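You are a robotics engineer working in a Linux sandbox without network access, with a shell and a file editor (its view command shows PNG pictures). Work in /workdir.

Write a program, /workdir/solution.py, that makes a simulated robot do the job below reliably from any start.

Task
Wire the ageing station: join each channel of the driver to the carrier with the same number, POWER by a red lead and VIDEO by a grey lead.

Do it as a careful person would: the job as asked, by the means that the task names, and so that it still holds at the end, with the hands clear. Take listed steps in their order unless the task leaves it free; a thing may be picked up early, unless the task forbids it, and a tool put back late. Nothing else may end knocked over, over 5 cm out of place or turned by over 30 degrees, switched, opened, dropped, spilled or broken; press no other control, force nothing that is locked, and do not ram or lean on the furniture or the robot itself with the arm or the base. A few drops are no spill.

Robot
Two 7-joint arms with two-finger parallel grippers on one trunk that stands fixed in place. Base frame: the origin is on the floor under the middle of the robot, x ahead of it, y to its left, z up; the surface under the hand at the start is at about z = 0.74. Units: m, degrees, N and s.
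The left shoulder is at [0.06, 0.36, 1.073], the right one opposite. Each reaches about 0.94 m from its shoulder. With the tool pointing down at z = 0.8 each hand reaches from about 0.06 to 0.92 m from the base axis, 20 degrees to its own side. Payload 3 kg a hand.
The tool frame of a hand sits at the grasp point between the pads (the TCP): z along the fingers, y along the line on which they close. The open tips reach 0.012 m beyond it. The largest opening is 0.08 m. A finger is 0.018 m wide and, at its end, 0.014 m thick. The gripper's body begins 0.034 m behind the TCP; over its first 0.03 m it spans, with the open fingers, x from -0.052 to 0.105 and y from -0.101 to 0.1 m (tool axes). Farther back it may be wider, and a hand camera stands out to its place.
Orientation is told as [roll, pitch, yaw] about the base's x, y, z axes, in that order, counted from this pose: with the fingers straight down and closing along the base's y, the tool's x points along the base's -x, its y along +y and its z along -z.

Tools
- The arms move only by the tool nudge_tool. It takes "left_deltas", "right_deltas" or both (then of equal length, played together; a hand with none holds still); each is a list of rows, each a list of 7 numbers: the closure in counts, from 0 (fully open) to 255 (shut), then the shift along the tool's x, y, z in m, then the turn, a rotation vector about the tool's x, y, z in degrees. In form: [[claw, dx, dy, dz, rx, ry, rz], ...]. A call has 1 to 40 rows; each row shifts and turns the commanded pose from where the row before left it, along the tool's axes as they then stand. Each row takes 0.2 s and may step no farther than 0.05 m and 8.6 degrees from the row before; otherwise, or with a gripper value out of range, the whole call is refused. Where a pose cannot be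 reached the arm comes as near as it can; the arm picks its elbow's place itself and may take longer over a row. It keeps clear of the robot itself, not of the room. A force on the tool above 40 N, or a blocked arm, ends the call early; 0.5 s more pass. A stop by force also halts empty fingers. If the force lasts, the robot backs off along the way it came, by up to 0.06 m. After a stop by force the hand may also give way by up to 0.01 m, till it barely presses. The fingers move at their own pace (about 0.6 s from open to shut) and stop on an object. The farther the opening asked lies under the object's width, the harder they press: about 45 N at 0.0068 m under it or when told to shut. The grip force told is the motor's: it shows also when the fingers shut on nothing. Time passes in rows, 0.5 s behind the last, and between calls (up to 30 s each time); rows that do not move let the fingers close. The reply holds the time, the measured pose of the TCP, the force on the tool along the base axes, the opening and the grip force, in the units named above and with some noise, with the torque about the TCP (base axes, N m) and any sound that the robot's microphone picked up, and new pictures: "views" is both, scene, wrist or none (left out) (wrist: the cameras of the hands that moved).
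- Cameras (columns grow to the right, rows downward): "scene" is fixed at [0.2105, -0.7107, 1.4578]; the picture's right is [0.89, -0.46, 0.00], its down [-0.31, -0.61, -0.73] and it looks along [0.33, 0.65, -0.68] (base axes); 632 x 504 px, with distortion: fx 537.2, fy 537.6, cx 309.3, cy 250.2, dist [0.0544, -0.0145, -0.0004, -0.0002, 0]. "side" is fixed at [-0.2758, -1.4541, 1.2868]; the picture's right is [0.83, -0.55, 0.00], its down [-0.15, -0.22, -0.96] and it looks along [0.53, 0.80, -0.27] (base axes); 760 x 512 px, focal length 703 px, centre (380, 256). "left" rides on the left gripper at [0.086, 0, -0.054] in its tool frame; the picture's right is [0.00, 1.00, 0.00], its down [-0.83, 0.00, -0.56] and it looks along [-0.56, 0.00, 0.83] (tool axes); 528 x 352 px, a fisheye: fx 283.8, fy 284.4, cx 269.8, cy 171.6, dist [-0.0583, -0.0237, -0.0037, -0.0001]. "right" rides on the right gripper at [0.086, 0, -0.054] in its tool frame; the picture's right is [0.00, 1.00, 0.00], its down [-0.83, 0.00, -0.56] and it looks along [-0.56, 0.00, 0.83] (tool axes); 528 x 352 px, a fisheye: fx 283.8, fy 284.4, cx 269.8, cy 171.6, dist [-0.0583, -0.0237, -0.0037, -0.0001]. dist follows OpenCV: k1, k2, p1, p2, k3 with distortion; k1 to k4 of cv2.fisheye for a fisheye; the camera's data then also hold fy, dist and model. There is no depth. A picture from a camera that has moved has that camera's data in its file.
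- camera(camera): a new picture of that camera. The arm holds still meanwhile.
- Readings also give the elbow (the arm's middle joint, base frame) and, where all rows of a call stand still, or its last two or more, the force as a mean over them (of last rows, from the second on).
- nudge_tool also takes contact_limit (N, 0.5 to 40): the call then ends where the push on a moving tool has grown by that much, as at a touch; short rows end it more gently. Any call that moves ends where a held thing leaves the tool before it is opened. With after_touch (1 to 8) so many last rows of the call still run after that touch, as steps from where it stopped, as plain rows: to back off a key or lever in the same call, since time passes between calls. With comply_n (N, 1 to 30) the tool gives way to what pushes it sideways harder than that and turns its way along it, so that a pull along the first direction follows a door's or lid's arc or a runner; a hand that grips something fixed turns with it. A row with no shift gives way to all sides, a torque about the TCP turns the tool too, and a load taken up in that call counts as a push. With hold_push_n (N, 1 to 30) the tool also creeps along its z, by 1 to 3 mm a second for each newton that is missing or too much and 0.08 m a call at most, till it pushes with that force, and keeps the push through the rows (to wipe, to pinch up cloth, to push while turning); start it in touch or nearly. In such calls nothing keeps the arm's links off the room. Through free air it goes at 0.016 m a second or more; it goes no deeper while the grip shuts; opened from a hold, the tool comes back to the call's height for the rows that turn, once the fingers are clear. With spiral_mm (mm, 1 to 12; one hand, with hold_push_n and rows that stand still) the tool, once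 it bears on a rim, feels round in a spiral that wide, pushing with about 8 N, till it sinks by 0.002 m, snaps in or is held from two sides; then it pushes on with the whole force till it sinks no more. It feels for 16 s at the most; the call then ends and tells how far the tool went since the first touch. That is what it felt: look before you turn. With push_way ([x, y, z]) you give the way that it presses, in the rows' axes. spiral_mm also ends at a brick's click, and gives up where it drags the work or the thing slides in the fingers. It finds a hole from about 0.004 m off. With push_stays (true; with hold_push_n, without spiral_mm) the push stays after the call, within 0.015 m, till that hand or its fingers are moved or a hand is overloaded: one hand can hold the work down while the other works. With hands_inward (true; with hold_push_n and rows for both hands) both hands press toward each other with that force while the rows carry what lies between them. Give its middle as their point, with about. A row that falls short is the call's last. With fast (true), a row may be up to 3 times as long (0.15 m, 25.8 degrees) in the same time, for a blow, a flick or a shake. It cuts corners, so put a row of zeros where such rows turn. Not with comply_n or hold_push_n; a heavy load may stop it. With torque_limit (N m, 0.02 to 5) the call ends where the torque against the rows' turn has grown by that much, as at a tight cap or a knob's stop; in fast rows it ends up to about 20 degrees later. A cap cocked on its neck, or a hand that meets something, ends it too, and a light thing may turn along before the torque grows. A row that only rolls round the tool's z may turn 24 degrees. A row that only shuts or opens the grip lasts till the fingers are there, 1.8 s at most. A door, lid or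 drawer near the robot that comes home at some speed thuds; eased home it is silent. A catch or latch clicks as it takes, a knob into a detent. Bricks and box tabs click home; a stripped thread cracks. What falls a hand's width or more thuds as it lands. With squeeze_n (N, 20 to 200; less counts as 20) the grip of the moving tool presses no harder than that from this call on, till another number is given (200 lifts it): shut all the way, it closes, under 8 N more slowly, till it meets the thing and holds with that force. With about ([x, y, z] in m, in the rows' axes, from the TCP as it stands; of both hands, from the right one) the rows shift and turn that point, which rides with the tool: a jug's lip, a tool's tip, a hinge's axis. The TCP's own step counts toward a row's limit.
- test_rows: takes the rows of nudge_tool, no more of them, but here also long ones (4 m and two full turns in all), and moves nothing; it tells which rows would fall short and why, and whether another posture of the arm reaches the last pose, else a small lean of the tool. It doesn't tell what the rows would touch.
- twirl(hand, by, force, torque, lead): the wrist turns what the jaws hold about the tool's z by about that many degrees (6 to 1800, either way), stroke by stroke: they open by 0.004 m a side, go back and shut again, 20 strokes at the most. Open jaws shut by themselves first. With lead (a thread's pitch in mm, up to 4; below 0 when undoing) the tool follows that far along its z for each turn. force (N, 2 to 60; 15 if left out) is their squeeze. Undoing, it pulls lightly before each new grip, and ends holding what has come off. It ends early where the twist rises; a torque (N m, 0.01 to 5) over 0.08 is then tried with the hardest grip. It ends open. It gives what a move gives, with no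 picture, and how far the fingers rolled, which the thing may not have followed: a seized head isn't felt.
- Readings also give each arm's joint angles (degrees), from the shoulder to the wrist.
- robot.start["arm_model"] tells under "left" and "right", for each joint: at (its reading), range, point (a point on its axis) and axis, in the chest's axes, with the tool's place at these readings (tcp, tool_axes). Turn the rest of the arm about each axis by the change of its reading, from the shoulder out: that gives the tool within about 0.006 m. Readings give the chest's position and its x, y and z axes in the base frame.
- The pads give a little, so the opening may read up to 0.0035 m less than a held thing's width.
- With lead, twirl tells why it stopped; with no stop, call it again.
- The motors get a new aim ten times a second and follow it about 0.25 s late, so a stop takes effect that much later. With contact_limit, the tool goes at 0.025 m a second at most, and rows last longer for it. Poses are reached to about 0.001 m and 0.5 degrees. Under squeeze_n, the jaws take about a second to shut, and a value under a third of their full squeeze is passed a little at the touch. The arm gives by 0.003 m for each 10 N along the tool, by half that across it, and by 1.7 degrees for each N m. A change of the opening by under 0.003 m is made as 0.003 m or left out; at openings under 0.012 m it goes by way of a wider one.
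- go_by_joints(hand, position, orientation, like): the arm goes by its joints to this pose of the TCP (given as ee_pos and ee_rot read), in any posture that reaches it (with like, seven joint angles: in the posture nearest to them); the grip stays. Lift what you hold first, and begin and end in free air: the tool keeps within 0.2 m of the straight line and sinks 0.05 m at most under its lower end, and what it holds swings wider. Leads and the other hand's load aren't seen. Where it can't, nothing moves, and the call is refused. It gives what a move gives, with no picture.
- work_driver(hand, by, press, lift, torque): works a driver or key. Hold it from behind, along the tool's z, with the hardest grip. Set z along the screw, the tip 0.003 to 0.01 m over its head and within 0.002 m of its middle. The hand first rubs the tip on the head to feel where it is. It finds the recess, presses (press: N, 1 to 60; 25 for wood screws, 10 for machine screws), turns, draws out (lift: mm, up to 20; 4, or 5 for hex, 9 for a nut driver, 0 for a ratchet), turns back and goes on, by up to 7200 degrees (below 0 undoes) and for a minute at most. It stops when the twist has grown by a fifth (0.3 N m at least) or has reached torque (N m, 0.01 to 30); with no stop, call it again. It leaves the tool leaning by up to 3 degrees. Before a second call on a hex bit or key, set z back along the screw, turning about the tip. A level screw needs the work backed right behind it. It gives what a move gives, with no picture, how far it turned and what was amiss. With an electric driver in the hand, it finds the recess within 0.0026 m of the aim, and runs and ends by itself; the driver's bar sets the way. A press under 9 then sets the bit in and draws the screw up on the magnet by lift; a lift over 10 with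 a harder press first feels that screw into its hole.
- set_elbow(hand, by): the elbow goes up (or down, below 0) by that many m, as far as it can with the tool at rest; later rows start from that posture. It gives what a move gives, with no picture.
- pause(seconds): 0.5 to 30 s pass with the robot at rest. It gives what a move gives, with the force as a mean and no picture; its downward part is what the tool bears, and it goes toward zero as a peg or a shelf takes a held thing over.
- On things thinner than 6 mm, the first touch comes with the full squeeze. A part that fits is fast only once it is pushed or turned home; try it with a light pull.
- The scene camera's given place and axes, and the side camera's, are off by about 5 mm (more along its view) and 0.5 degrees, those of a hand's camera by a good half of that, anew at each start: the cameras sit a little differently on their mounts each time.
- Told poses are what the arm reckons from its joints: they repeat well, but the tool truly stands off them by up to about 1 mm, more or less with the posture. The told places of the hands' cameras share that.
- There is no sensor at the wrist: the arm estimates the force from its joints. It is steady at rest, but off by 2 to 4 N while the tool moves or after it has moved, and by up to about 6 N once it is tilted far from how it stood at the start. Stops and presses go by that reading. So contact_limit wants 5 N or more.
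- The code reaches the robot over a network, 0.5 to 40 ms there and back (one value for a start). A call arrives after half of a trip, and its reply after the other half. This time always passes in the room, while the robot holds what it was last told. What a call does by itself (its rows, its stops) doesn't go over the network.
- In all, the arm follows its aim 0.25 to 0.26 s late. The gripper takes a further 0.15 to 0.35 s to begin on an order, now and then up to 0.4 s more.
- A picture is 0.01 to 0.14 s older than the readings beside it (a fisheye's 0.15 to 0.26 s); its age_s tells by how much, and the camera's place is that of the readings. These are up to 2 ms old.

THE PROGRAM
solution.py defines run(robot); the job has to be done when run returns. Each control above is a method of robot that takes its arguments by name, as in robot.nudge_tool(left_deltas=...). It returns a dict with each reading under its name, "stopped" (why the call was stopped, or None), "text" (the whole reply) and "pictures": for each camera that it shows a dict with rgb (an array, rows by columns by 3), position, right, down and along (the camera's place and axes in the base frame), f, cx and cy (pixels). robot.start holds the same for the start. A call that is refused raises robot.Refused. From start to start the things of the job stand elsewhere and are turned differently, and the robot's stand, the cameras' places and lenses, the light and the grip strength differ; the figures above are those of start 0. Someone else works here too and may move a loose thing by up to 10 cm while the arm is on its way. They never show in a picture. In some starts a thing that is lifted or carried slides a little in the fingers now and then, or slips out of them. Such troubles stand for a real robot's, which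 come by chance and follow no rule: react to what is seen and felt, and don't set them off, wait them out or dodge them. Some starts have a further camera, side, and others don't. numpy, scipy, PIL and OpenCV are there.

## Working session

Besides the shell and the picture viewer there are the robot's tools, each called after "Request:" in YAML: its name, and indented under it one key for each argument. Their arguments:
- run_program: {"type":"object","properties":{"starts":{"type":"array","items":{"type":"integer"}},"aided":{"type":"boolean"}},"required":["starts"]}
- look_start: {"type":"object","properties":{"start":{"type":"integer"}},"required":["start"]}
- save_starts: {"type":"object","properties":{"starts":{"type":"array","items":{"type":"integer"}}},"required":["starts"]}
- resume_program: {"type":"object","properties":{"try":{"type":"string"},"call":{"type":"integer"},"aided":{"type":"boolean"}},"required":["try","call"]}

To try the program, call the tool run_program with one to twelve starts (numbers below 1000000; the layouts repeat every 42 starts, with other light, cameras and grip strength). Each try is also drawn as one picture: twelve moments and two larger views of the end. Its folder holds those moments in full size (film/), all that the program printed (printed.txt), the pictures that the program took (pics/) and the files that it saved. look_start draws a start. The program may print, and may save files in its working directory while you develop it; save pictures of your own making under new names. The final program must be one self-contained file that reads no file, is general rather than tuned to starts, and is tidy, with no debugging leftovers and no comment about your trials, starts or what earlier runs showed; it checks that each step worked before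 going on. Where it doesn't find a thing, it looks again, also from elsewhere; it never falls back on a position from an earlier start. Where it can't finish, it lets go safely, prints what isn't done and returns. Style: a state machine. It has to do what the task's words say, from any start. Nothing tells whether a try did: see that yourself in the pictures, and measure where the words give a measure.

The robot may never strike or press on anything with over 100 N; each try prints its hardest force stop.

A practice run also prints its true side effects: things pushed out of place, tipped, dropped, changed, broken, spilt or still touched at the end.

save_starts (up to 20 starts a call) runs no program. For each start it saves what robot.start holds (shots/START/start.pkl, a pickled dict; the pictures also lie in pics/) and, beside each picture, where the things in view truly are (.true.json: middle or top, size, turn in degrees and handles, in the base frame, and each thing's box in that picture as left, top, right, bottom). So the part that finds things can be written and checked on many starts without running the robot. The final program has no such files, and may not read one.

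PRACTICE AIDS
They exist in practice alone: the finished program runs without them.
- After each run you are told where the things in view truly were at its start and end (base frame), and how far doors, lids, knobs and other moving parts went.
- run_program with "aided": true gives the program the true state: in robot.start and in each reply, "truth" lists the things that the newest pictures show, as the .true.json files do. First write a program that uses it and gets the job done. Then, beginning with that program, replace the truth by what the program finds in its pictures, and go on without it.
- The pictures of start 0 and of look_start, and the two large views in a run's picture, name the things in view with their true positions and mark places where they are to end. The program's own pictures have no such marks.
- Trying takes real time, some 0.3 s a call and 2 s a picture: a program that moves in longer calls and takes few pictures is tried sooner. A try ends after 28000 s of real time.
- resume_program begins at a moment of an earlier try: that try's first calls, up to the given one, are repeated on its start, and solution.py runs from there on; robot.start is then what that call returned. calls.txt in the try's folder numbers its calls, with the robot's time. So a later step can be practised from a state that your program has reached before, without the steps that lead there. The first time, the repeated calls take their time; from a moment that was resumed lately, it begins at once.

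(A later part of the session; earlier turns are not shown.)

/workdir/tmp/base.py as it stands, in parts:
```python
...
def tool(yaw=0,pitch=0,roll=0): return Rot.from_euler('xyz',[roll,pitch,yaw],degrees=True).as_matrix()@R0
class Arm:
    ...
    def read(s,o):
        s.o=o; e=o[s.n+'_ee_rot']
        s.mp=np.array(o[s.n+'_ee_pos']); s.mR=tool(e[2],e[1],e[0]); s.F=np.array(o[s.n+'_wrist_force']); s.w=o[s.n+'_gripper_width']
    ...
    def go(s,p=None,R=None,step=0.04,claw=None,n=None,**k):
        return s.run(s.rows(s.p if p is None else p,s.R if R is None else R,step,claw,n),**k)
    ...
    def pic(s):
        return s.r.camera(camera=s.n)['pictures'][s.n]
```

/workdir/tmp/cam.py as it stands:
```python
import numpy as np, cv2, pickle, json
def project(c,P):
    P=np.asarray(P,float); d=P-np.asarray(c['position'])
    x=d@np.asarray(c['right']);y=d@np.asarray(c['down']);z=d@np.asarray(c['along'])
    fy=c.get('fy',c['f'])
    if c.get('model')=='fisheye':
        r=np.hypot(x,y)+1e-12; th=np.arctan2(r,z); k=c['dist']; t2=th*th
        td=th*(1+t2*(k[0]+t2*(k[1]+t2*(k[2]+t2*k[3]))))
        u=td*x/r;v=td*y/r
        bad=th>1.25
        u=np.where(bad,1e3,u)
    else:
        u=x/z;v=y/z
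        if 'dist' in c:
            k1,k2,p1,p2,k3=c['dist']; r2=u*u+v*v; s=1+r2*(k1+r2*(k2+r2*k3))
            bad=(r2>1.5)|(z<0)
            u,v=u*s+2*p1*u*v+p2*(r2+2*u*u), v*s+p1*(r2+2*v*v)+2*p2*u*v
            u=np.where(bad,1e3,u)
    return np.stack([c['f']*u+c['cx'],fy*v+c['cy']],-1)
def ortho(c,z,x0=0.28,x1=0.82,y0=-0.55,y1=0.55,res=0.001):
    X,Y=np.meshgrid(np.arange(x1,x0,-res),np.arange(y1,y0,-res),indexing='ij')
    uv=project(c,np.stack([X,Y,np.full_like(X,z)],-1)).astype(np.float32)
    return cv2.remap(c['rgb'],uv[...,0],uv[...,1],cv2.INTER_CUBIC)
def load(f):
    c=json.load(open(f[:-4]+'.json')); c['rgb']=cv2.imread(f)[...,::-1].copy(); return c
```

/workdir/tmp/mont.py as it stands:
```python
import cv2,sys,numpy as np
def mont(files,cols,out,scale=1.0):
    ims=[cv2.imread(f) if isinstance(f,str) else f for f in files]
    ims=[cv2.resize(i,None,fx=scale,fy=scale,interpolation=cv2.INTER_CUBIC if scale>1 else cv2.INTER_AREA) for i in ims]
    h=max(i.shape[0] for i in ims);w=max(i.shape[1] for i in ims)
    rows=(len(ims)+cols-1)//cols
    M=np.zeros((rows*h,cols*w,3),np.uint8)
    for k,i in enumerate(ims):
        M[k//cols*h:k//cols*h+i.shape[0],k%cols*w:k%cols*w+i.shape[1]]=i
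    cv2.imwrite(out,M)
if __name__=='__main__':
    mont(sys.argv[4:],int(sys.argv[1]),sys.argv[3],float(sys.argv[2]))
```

Request:
run_program:
  starts: [0]
  aided: true

```text
start 0: the program ran to its end; ended at 23 s after 33 calls; force stops 3, the hardest at 65 N; side effects: none; picture: runs/004_start0/film.png
truly, at the start (base frame, m): red lead middle [0.506, 0.325, 0.743]; red plug middle [0.612, 0.319, 0.746], turned -106.0 degrees; red plug middle [0.599, 0.275, 0.746], turned -106.0 degrees; red lead middle [0.413, 0.1, 0.743]; red plug middle [0.517, 0.081, 0.746], turned -113.0 degrees; red plug middle [0.499, 0.039, 0.746], turned -113.0 degrees; red lead middle [0.445, -0.173, 0.743]; red plug middle [0.528, -0.106, 0.746], turned -64.0 degrees; red plug middle [0.548, -0.148, 0.746], turned -63.0 degrees; red lead middle [0.438, -0.372, 0.744]; red plug middle [0.523, -0.303, 0.746], turned -58.0 degrees; red plug middle [0.533, -0.342, 0.746], turned -59.0 degrees; grey lead middle [0.489, 0.156, 0.743]; grey plug middle [0.596, 0.171, 0.746], turned -95.0 degrees; grey plug middle [0.593, 0.125, 0.746], turned -95.0 degrees; grey lead middle [0.485, -0.056, 0.743]
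truly, at the end (base frame, m): red lead middle [0.506, 0.325, 0.743]; red plug middle [0.612, 0.319, 0.746], turned -106.0 degrees; red plug middle [0.599, 0.275, 0.746], turned -106.0 degrees; red lead middle [0.413, 0.1, 0.743]; red plug middle [0.517, 0.081, 0.746], turned -113.0 degrees; red plug middle [0.499, 0.039, 0.746], turned -113.0 degrees; red lead middle [0.445, -0.173, 0.743]; red plug middle [0.528, -0.106, 0.746], turned -64.0 degrees; red plug middle [0.548, -0.148, 0.746], turned -63.0 degrees; red lead middle [0.438, -0.372, 0.744]; red plug middle [0.523, -0.303, 0.746], turned -58.0 degrees; red plug middle [0.533, -0.342, 0.746], turned -59.0 degrees; grey lead middle [0.489, 0.156, 0.743]; grey plug middle [0.596, 0.171, 0.746], turned -95.0 degrees; grey plug middle [0.593, 0.125, 0.746], turned -95.0 degrees; grey lead middle [0.485, -0.056, 0.743]
rce', 'right_ft_torque', 'right_gripper_width', 'right_finger_force', 'right_joint angles', 'right_elbow', "left joints allow a turn about the tool's z of", 'chest position', 'chest axes', 'truth', 'pictures'])
taken
left t 4.2 cmd [0.62 0.27 0.81] err mm [ 0.1 -0.6  0.1] rot [-0.1, -19.8, 0.1] F [-1.6 -1.   1.6] w 0.0799 g 0.1 None 
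left t 5.5 cmd [0.62 0.15 0.81] err mm [-0.2  0.1 -0.6] rot [0.1, -19.8, 0.1] F [-1.2  0.1  0.1] w 0.0799 g 0.0 None 
left t 6.7 cmd [0.62 0.03 0.81] err mm [0.2 0.1 0. ] rot [0.1, -19.8, 0.2] F [-0.8 -0.3  0.8] w 0.0799 g 0.0 None 
left t 7.6 cmd [ 0.62 -0.04  0.81] err mm [ 0.1  0.8 -0.8] rot [0.2, -19.8, 0.2] F [-0.6 -0.8  0.6] w 0.0799 g 0.1 None 
left t 8.5 cmd [ 0.62 -0.11  0.81] err mm [-0.4 -0.2 -0.9] rot [0.1, -19.8, 0.1] F [-1.4  0.5 -0.6] w 0.0799 g 0.1 None 
left t 9.7 cmd [ 0.62 -0.04  0.79] err mm [ 0.  -0.4 -0.3] rot [-0.2, -0.1, -0.2] F [-1.4 -1.3  0.4] w 0.0799 g 0.1 None 
left t 11.2 cmd [0.62 0.15 0.79] err mm [-0.5 -0.5 -0.2] rot [-0.3, -0.2, -0.2] F [ 0.  -0.8  0.5] w 0.0799 g 0.0 None 
left t 11.9 cmd [0.6   0.148 0.775] err mm [ 0.2 -0.1 -0.9] rot [-0.1, -0.2, -0.1] F [-0.9 -0.3  0.2] w 0.0799 g 0.0 None 
left t 12.9 cmd [0.6   0.148 0.84 ] err mm [-0.7  0.  -0.1] rot [-0.1, -0.2, -0.1] F [-1.1 -0.7 -0.5] w 0.0799 g 0.2 None 
left t 15.8 cmd [0.66  0.148 0.84 ] err mm [-0.5 -0.3 -0.4] rot [-0.2, 0.1, 90.2] F [-0.6 -0.9  1.1] w 0.0799 g 0.1 None 
left t 17.5 cmd [0.63 0.3  0.8 ] err mm [-0.1  0.   0.1] rot [-0.3, 0.1, 89.9] F [-0.5 -0.3 -0.3] w 0.0799 g 0.1 None 
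left t 18.7 cmd [0.58  0.148 0.84 ] err mm [ 50.7 153.6 -37.6] rot [0.3, -1.1, 73.9] F [ 0.3 -1.1  0.2] w 0.0799 g 0.1 stopped in row 4 (left hand): the force on the tool passed its limit at 62 N (the readings are from after the stop); the commanded pose is now the measured one 
left t 19.8 cmd [0.59  0.148 0.79 ] err mm [ 45.2 161.4  13.3] rot [-0.2, -1.8, 64.4] F [1.4 0.3 0.6] w 0.0799 g 0.1 stopped in row 3 (left hand): the force on the tool passed its limit at 65 N (the readings are from after the stop); the commanded pose is now the measured one 
left t 20.9 cmd [0.58  0.148 0.9  ] err mm [ 55.9 167.4 -93.5] rot [0.7, -2.5, 55.7] F [ 0.7  1.4 -0.9] w 0.0799 g 0.0 stopped in row 3 (left hand): the force on the tool passed its limit at 57 N (the readings are from after the stop); the commanded pose is now the measured one 
left t 22.8 cmd [0.58  0.148 0.9  ] err mm [-3.7  2.2  1.8] rot [-0.2, -0.1, -1.1] F [-0.1 -0.1  0.1] w 0.017 g 0.1 None
```

```bash
cd /workdir; ls
```

```text
pics
runs
shots
solution.py
start0
tmp
```

View /workdir/runs/004_start0/film.png

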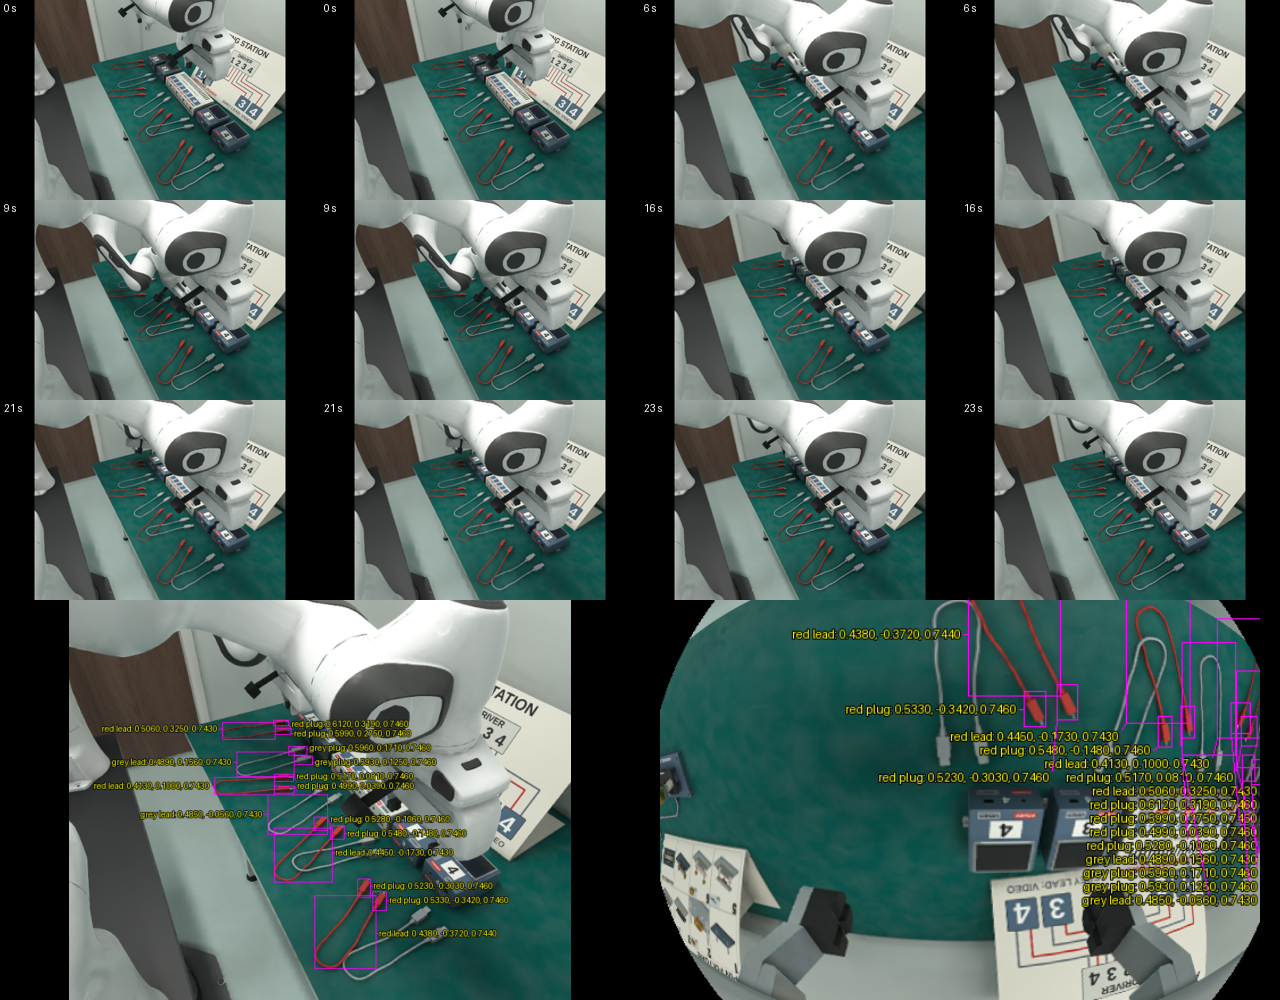

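```bash
cd /workdir/runs/004_start0; ls . pics film; head -c 2500 printed.txt; head -5 calls.txt
```

```text
.:
calls.txt
film
film.png
pics
printed.txt
solution.py

film:
00_0s.png
01_0s.png
02_6s.png
03_6s.png
04_9s.png
05_9s.png
06_16s.png
07_16s.png
08_21s.png
09_21s.png
10_23s.png
11_23s.png

pics:
000_left.json
000_left.png
000_right.json
000_right.png
000_scene.json
000_scene.png
000_side.json
000_side.png
003_left.json
003_left.png
005_left.json
005_left.png
008_left.json
008_left.png
010_left.json
010_left.png
012_left.json
012_left.png
014_left.json
014_left.png
015_scene.json
015_scene.png
016_side.json
016_side.png
018_left.json
018_left.png
020_left.json
020_left.png
022_left.json
022_left.png
026_left.json
026_left.png
028_left.json
028_left.png
031_left.json
031_left.png
035_left.json
035_left.png
036_side.json
036_side.png
right t 1.4 cmd [ 0.5  -0.42  1.05] err mm [-0.5  0.6  0. ] rot [0.1, 0.1, 0.1] F [-0.3  0.7  0.2] w 0.0799 g 0.0 None 
left t 3.1 cmd [0.58 0.27 0.86] err mm [0.3 0.2 0.1] rot [-0.1, 0.0, 0.0] F [-0.1 -0.6  0.2] w 0.0799 g 0.0 None 
time: 3.1
left_ee_pos: [0.5803, 0.2702, 0.8601]
left_ee_rot: [-0.1, 0.0, 0.0]
left_wrist_force: [-0.1, -0.6, 0.2]
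left_ft_torque: [0.04, -0.12, -0.05]
left_gripper_width: 0.0799
left_finger_force: 0.0
left_joint angles: [6.8, 16.7, 2.9, 132.0, -1.4, 31.3, 10.7]
left_elbow: [0.2279, 0.336, 1.3519]
right_ee_pos: [0.4991, -0.4199, 1.0497]
right_ee_rot: [0.0, 0.1, 0.1]
right_wrist_force: [-0.7, 1.5, -0.9]
right_ft_torque: [-0.35, 0.09, 0.03]
right_gripper_width: 0.0799
right_finger_force: 0.1
right_joint angles: [-3.5, -16.4, -4.1, 139.8, -1.4, 56.7, -6.7]
right_elbow: [0.0491, -0.3649, 1.3991]
left joints allow a turn about the tool's z of: [260.0, -150.0]
chest position: [-0.0002, -0.0002, 1.0729]
chest axes: [[1.0, 0.0, 0.0003], [0.0, 1.0, 0.0002], [-0.0003, -0.0002, 1.0]]
dict_keys(['stopped', 'text', 'time', 'left_ee_pos', 'left_ee_rot', 'left_wrist_force', 'left_ft_torque', 'left_gripper_width', 'left_finger_force', 'left_joint angles', 'left_elbow', 'right_ee_pos', 'right_ee_rot', 'right_wrist_force', 'right_ft_torque', 'right_gripper_width', 'right_finger_force', 'right_joint angles', 'right_elbow', "left joints allow a turn about the tool's z of", 'chest position', 'chest axes', 'truth', 'pictures'])
taken
left t 4.2 cmd [0.62 0.27 0.81] err mm [ 0.1 -0.6  0.1] rot [-0.1, -19.8, 0.1] F [-1.6 -1.   1.6] w 0.0799 g 0.1 None 
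left t 5.5 cmd [0.62 0.15 0.81] err mm [-0.2  0.1 -0.6] rot [0.1, -19.8, 0.1] F [-1.2  0.1  0.1] w 0.0799 g 0.0 None 
left t 6.7 cmd [0.62 0.03 0.81] err mm [0.2 0.1 0. ] rot [0.1, -19.8, 0.2] F [-0.8 -0.3  0.8] w 0.0799 g 0.0 None 
left t 7.6 cmd [ 0.62 -0.04  0.81] err mm [ 0.1  0.8 -0.8] rot [0.2, -19.8, 0.2] F [-0.6 -0.8  0.6] w 0.0799 g 0.1 None 
left t 8.5 cmd [ 0.62 -0.11  0.81] err mm [-0.4 -0.2 -0.9] rot [0.1, -19.8, 0.1] F [-1.4  0.5 -0.6] w 0.0799 g 0.1 None 
left t 9.7 cmd [ 0.62 -0.04  0.79] err mm [ 0.  -0.4 -0.3] rot [-0.2, -0.1, -0.2] F [-1.4 -1.3  0.4] w 0.0799 g 0.1 None 
left t 11.2 cmd [0.62 0.15 0.79] err mm [-0.5 -0.5 -0.2] rot [-0.3, -0.2, -0.2] F [ 0.  -0.8  0.5] w 0.0799 g 0.0 None 
left t 11.9 cmd [0.6   0.148 0.775] err mm [ 0.2 -0.1 -0.9] rot [-0.1, -0.2, -0.1] F [-0.9 -0.3  0.2] w 0.0799 g 0.0 None 
left t 12.9 cmd [0.6   0.148 0.84 ] err mm [-0.7  0.  -0.1] rot [-0.1, -0.2,1 1.4 s nudge_tool
2 3.1 s nudge_tool
3 3.1 s camera
4 4.2 s nudge_tool
5 4.2 s camera
```

```bash
cd /workdir; P=runs/004_start0/pics; python3 tmp/mont.py 2 1.8 tmp/m.png $P/{005,008,010,012}_left.png; python3 tmp/mont.py 2 1.8 tmp/m2.png $P/{018,022,028,035}_left.png
```

```text
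(no output)
```

View /workdir/tmp/m.png

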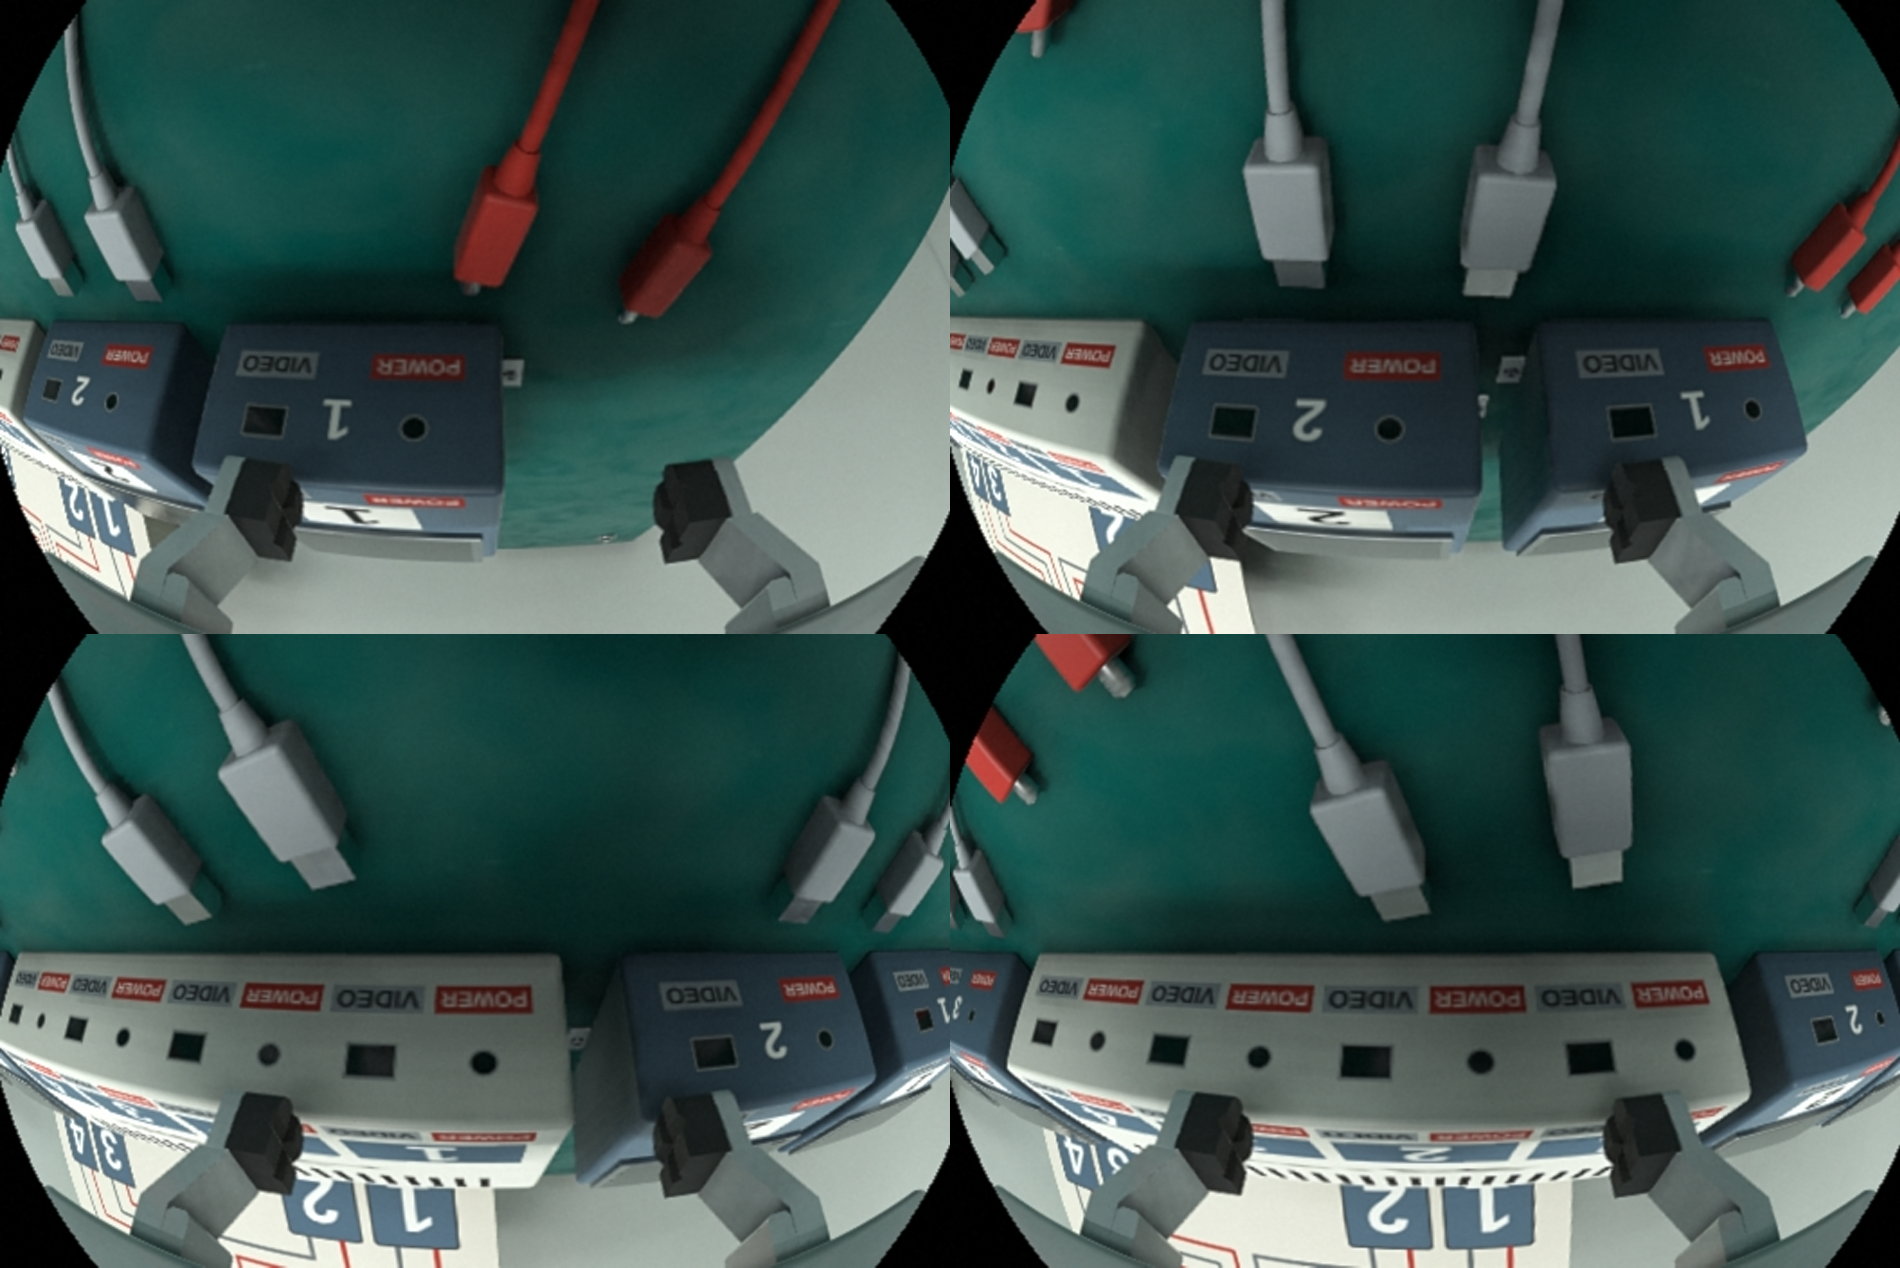

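View /workdir/tmp/m2.png

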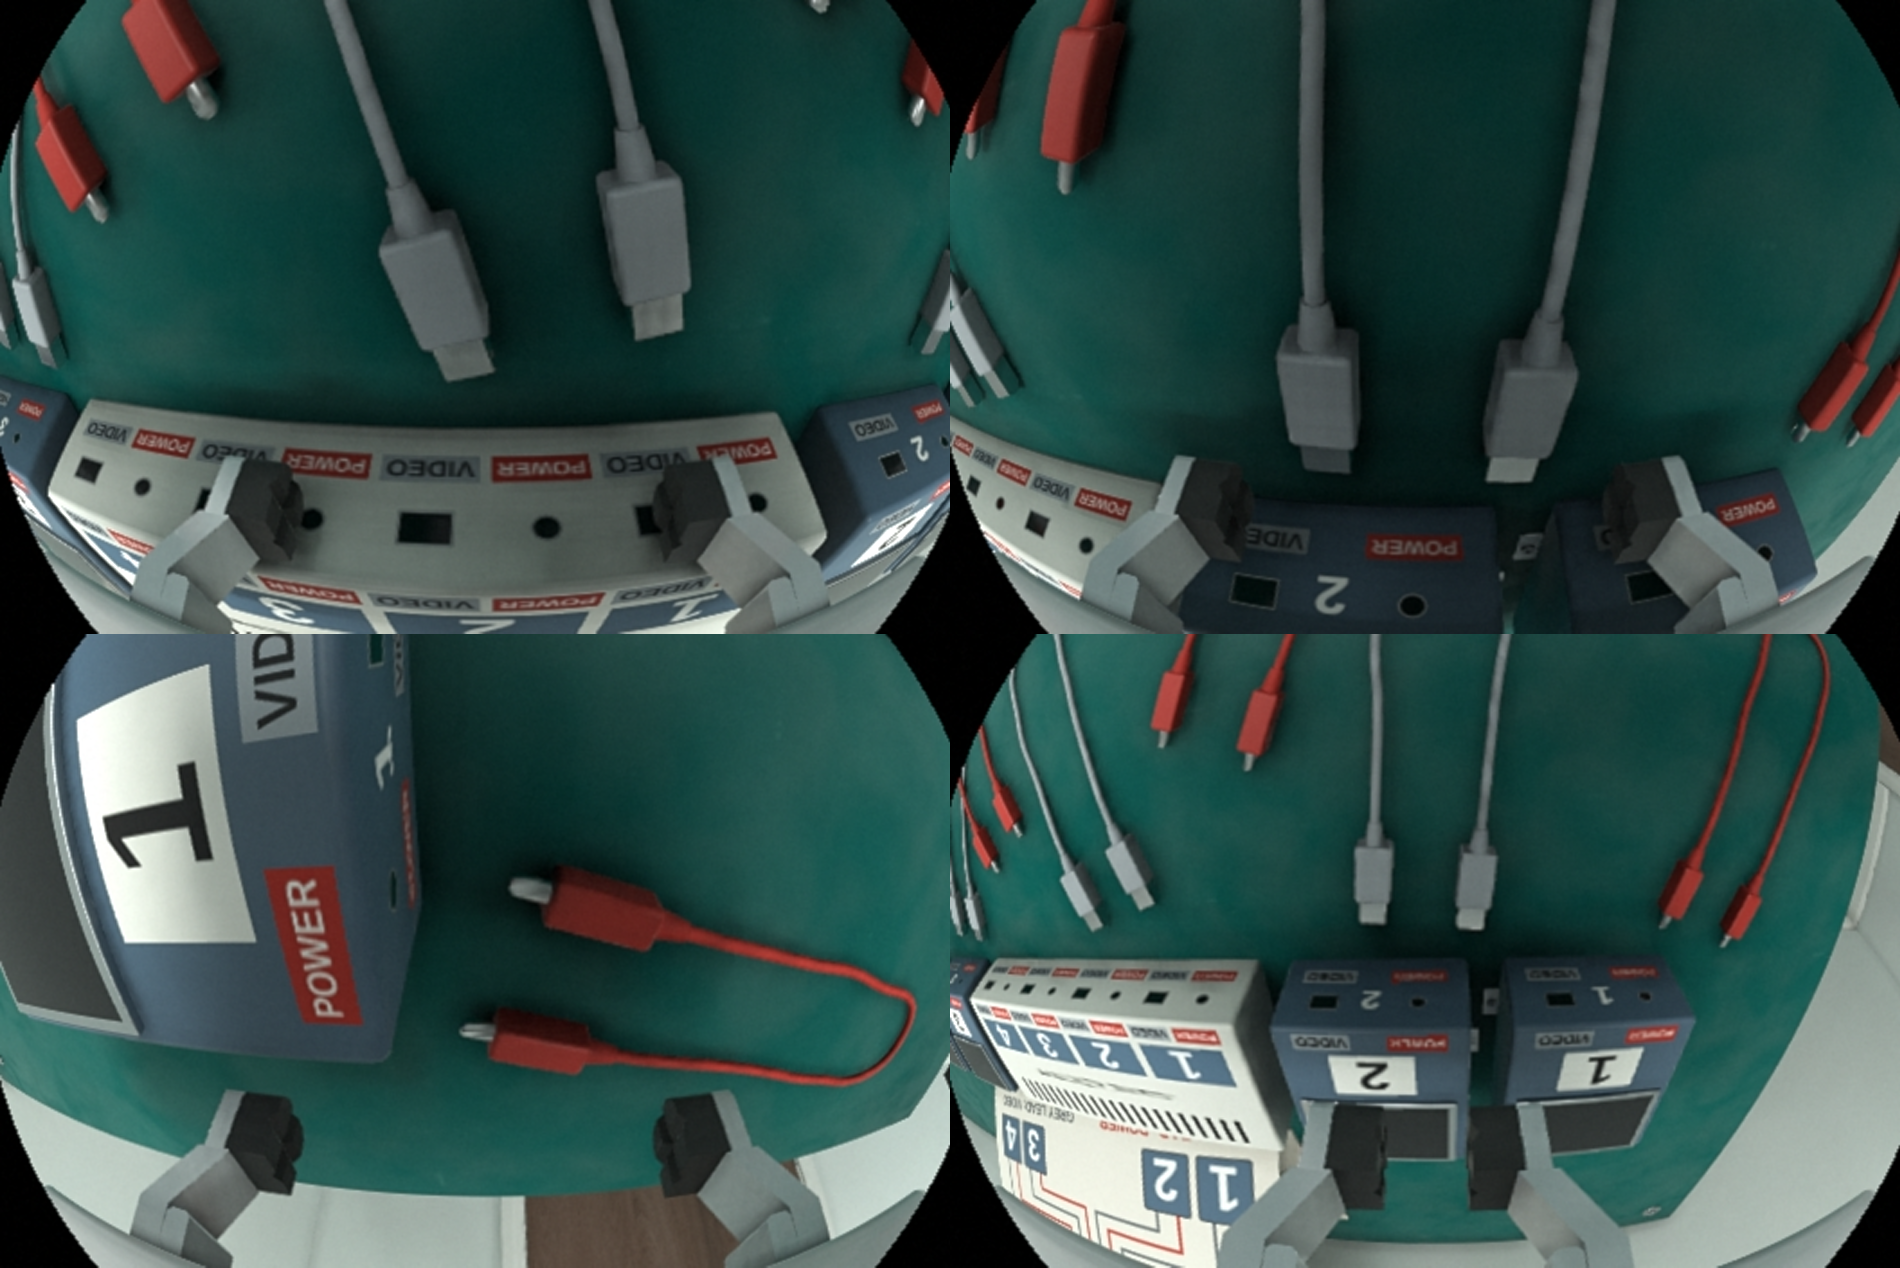

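```bash
cd /workdir; cat > tmp/s.py <<'E'
import sys; sys.path.insert(0,'tmp')
from cam import *; from mont import mont
from scipy.optimize import least_squares
P='runs/004_start0/pics/'
C={k:load(P+f'{k:03d}_left.png') for k in (3,5,8,10,12,14,18,20,22,28,35)}
def q(x,y,cx=0,cy=0): return np.array([(x-cx*950+.5)/1.8-.5,(y-cy*634+.5)/1.8-.5])
def tri(obs):
    r=least_squares(lambda X:np.concatenate([project(C[k],X)-u for k,u in obs]),[0.65,0.1,0.77]); return r.x.round(4),np.abs(r.fun).max().round(1)
print('c1 P',tri([(5,q(413,427)),(8,q(1753,409,1))]))
print('c2 P',tri([(5,q(111,401)),(8,q(1389,428,1)),(10,q(825,1039,0,1)),(22,q(1411,605,1))]))
print('d1 P',tri([(8,q(1072,402,1)),(10,q(483,1062,0,1)),(12,q(1685,1049,1,1))]))
print('d2 P',tri([(10,q(268,1054,0,1)),(12,q(1480,1062,1,1)),(18,q(546,527))]))
def face(c,x,y0,y1,res=0.00025):
    Z,Y=np.meshgrid(np.arange(0.805,0.735,-res),np.arange(y1,y0,-res),indexing='ij')
    uv=project(c,np.stack([np.full_like(Y,x),Y,Z],-1)).astype(np.float32)
    im=cv2.remap(c['rgb'],uv[...,0],uv[...,1],cv2.INTER_CUBIC)[...,::-1].copy()
    for y in np.arange(np.ceil(y0*100),y1*100):
        u=int((y1-y/100)/res); cv2.line(im,(u,0),(u,8),(0,255,255)); 
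        if y%2==0: cv2.putText(im,'%d'%y,(u-8,20),0,0.4,(0,255,255))
    for z in range(74,81):
        v=int((0.805-z/100)/res); cv2.line(im,(0,v),(8,v),(0,255,255)); cv2.putText(im,'%d'%z,(10,v+4),0,0.4,(0,255,255))
    return im
x=0.657
mont([face(C[k],x,-0.17,0.29) for k in (5,8,10,12,14)],1,'tmp/m.png')
E
python3 tmp/s.py
```

```text
c1 P (array([0.6454, 0.2501, 0.7794]), np.float64(0.6))
c2 P (array([0.6446, 0.1396, 0.7787]), np.float64(4.7))
d1 P (array([0.641 , 0.0301, 0.7807]), np.float64(1.2))
d2 P (array([ 0.6368, -0.0275,  0.7824]), np.float64(2.8))
```

```bash
cd /workdir; python3 - <<'E'
s=open('tmp/base.py').read()
s=s.replace("""        return s.r.camera(camera=s.n)['pictures'][s.n]""","""        s.read(s.r.pause(seconds=0.6))
        return s.r.camera(camera=s.n)['pictures'][s.n]""")
open('tmp/base.py','w').write(s)
E
cat tmp/base.py > solution.py; cat >> solution.py <<'E'
def run(robot):
    L=Arm(robot,'left');R=Arm(robot,'right')
    R.go([0.4,-0.55,1.05],tool())
    o=L.go([0.58,0.23,0.88],tool())
    for y in (0.23,0.12,0.0,-0.06,-0.12):
        L.go([0.61,y,0.825],tool(pitch=-25)); L.pic()
    for x,y,z,yaw,pitch,roll in [(0.60,-0.12,0.84,25,-20,0),(0.60,0.0,0.84,-25,-20,0),(0.56,-0.06,0.85,0,-20,20),(0.56,-0.06,0.85,0,-20,-20),(0.62,-0.06,0.82,0,-5,0),(0.70,-0.06,0.89,0,0,0),(0.70,0.17,0.89,0,0,0),(0.62,0.17,0.82,0,-5,0)]:
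        L.go([x,y,z],tool(yaw,pitch,roll)); L.pic()
    L.go([0.6,0.17,0.9],tool())
    L.go([0.4,0.55,1.05],tool())
    R.go([0.58,-0.35,0.88],tool())
    for y in (-0.35,-0.24,-0.12,-0.06):
        R.go([0.61,y,0.825],tool(pitch=-25)); R.pic()
    for x,y,z,yaw,pitch,roll in [(0.60,-0.12,0.84,25,-20,0),(0.60,0.0,0.84,-25,-20,0),(0.56,-0.06,0.85,0,-20,20),(0.56,-0.06,0.85,0,-20,-20),(0.62,-0.06,0.82,0,-5,0)]:
        R.go([x,y,z],tool(yaw,pitch,roll)); R.pic()
    R.go([0.6,-0.1,0.9],tool())
    R.go([0.4,-0.55,1.05],tool())
E
```

```text
(no output)
```

Request:
run_program:
  starts: [0]

```text
start 0: the program ran to its end; ended at 69 s after 73 calls; force stops 0; side effects: none; picture: runs/005_start0/film.png
truly, at the start (base frame, m): red lead middle [0.506, 0.325, 0.743]; red plug middle [0.612, 0.319, 0.746], turned -106.0 degrees; red plug middle [0.599, 0.275, 0.746], turned -106.0 degrees; red lead middle [0.413, 0.1, 0.743]; red plug middle [0.517, 0.081, 0.746], turned -113.0 degrees; red plug middle [0.499, 0.039, 0.746], turned -113.0 degrees; red lead middle [0.445, -0.173, 0.743]; red plug middle [0.528, -0.106, 0.746], turned -64.0 degrees; red plug middle [0.548, -0.148, 0.746], turned -63.0 degrees; red lead middle [0.438, -0.372, 0.744]; red plug middle [0.523, -0.303, 0.746], turned -58.0 degrees; red plug middle [0.533, -0.342, 0.746], turned -59.0 degrees; grey lead middle [0.489, 0.156, 0.743]; grey plug middle [0.596, 0.171, 0.746], turned -95.0 degrees; grey plug middle [0.593, 0.125, 0.746], turned -95.0 degrees; grey lead middle [0.485, -0.056, 0.743]
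truly, at the end (base frame, m): red lead middle [0.506, 0.325, 0.743]; red plug middle [0.612, 0.319, 0.746], turned -106.0 degrees; red plug middle [0.599, 0.275, 0.746], turned -106.0 degrees; red lead middle [0.413, 0.1, 0.743]; red plug middle [0.517, 0.081, 0.746], turned -113.0 degrees; red plug middle [0.499, 0.039, 0.746], turned -113.0 degrees; red lead middle [0.445, -0.173, 0.743]; red plug middle [0.528, -0.106, 0.746], turned -64.0 degrees; red plug middle [0.548, -0.148, 0.746], turned -63.0 degrees; red lead middle [0.438, -0.372, 0.744]; red plug middle [0.523, -0.303, 0.746], turned -58.0 degrees; red plug middle [0.533, -0.342, 0.746], turned -59.0 degrees; grey lead middle [0.489, 0.156, 0.743]; grey plug middle [0.596, 0.171, 0.746], turned -95.0 degrees; grey plug middle [0.593, 0.125, 0.746], turned -95.0 degrees; grey lead middle [0.485, -0.056, 0.743]
 0.4] rot [0.1, -20.2, -25.1] F [-1.  -2.   0.3] w 0.0799 g 0.0 None 
left t 21.7 cmd [ 0.56 -0.06  0.85] err mm [0.4 0.8 0. ] rot [20.1, -20.1, 0.1] F [-0.4 -0.9  0.9] w 0.0799 g 0.0 None 
left t 24.5 cmd [ 0.56 -0.06  0.85] err mm [0.6 0.1 0.8] rot [-20.0, -20.1, -0.1] F [-1.5 -0.7 -0.2] w 0.0799 g 0.0 None 
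left t 27.0 cmd [ 0.62 -0.06  0.82] err mm [-0.2  0.3 -0.5] rot [0.0, -4.7, 0.1] F [0.1 0.1 0.6] w 0.0799 g 0.1 None 
left t 29.3 cmd [ 0.7  -0.06  0.89] err mm [0.1 0.3 0.5] rot [-0.1, -0.1, 0.1] F [-0.9 -0.8  0.1] w 0.0799 g 0.1 None 
left t 32.1 cmd [0.7  0.17 0.89] err mm [-0.2 -0.2  0.2] rot [-0.3, -0.1, 0.1] F [-0.4 -0.4 -0.2] w 0.0799 g 0.1 None 
left t 34.4 cmd [0.62 0.17 0.82] err mm [-0.1  0.4 -0.2] rot [0.0, -5.1, 0.1] F [-0.9 -0.5  1.4] w 0.0799 g 0.1 None 
left t 36.6 cmd [0.6  0.17 0.9 ] err mm [-0.4 -0.2 -1. ] rot [0.0, -0.3, 0.1] F [-0.7 -0.7  0.8] w 0.0799 g 0.0 None 
left t 40.3 cmd [0.4  0.55 1.05] err mm [ 0.2  0.3 -0.9] rot [0.0, 0.0, 0.0] F [-0.5 -0.2 -0.1] w 0.0799 g 0.1 None 
right t 42.4 cmd [ 0.58 -0.35  0.88] err mm [0.1 0.9 0.2] rot [-0.1, 0.3, 0.0] F [-0.8 -1.4 -0.8] w 0.0799 g 0.0 None 
right t 43.7 cmd [ 0.61  -0.35   0.825] err mm [0.3 0.2 0.6] rot [0.0, -24.9, 0.1] F [-0.1  0.2  0.5] w 0.0799 g 0.0 None 
right t 45.9 cmd [ 0.61  -0.24   0.825] err mm [-0.6  0.1  0.3] rot [-0.1, -24.8, 0.0] F [-0.6 -1.9 -0.2] w 0.0799 g 0.0 None 
right t 48.2 cmd [ 0.61  -0.12   0.825] err mm [-0.5 -0.2  0.2] rot [-0.2, -24.8, 0.0] F [-0.5 -1.4  0.6] w 0.0799 g 0.1 None 
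right t 50.2 cmd [ 0.61  -0.06   0.825] err mm [ 0.   0.1 -0.1] rot [-0.2, -24.8, 0.1] F [-1. -1.  0.] w 0.0799 g 0.2 None 
right t 52.6 cmd [ 0.6  -0.12  0.84] err mm [-0.2  1.   0.3] rot [-0.2, -19.8, 25.4] F [-0.5 -0.5  0.2] w 0.0799 g 0.1 None 
right t 55.7 cmd [0.6  0.   0.84] err mm [-0.7 -0.4  0.6] rot [-0.2, -20.2, -25.1] F [ 0.5 -0.3 -0.2] w 0.0799 g 0.0 None 
right t 58.6 cmd [ 0.56 -0.06  0.85] err mm [0.  0.3 0.9] rot [20.0, -20.0, 0.0] F [-0.5 -0.7 -0.5] w 0.0799 g 0.1 None 
right t 61.4 cmd [ 0.56 -0.06  0.85] err mm [ 0.  -0.4  0.7] rot [-20.1, -20.1, -0.1] F [-0.5  0.3 -0.9] w 0.0799 g 0.0 None 
right t 64.0 cmd [ 0.62 -0.06  0.82] err mm [-0.6 -0.4 -0.1] rot [-0.3, -5.1, 0.1] F [-0.6 -0.6 -0.4] w 0.0799 g 0.2 None 
right t 66.2 cmd [ 0.6 -0.1  0.9] err mm [-1.   0.4  0. ] rot [0.2, -0.1, 0.2] F [ 0.1 -0.9 -1.5] w 0.0799 g 0.0 None 
right t 69.3 cmd [ 0.4  -0.55  1.05] err mm [-0.7 -0.1  0.2] rot [0.3, -0.1, 0.2] F [-0.4  0.2 -1.2] w 0.0799 g 0.1 None
```

```bash
cd /workdir; cat > tmp/s.py <<'E'
import sys,glob; sys.path.insert(0,'tmp')
from cam import *; from mont import mont
from scipy.optimize import least_squares
from scipy.spatial.transform import Rotation as Rot
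fs=sorted(f for f in glob.glob('runs/005_start0/pics/*.png') if '/000' not in f)
C=[load(f) for f in fs]
ys=[0.250,0.204,0.1396,0.094]+[0.030-0.029*i for i in range(8)]+[-0.236,-0.282,-0.345,-0.391]
H=np.array([[0.645,y,0.779] for y in ys])
res=0.0002
def patch(c,h,r=0.011):
    a=np.arange(-r,r+1e-9,res)
    Z,Y=np.meshgrid(h[2]-a,h[1]-a,indexing='ij')
    uv=project(c,np.stack([np.full_like(Y,h[0]),Y,Z],-1)).astype(np.float32)
    return cv2.remap(c['rgb'],uv[...,0],uv[...,1],cv2.INTER_CUBIC)[...,::-1].copy()
mont([patch(c,h) for c in C for h in H],16,'tmp/m.png',0.75)
E
python3 tmp/s.py
```

```text
(no output)
```

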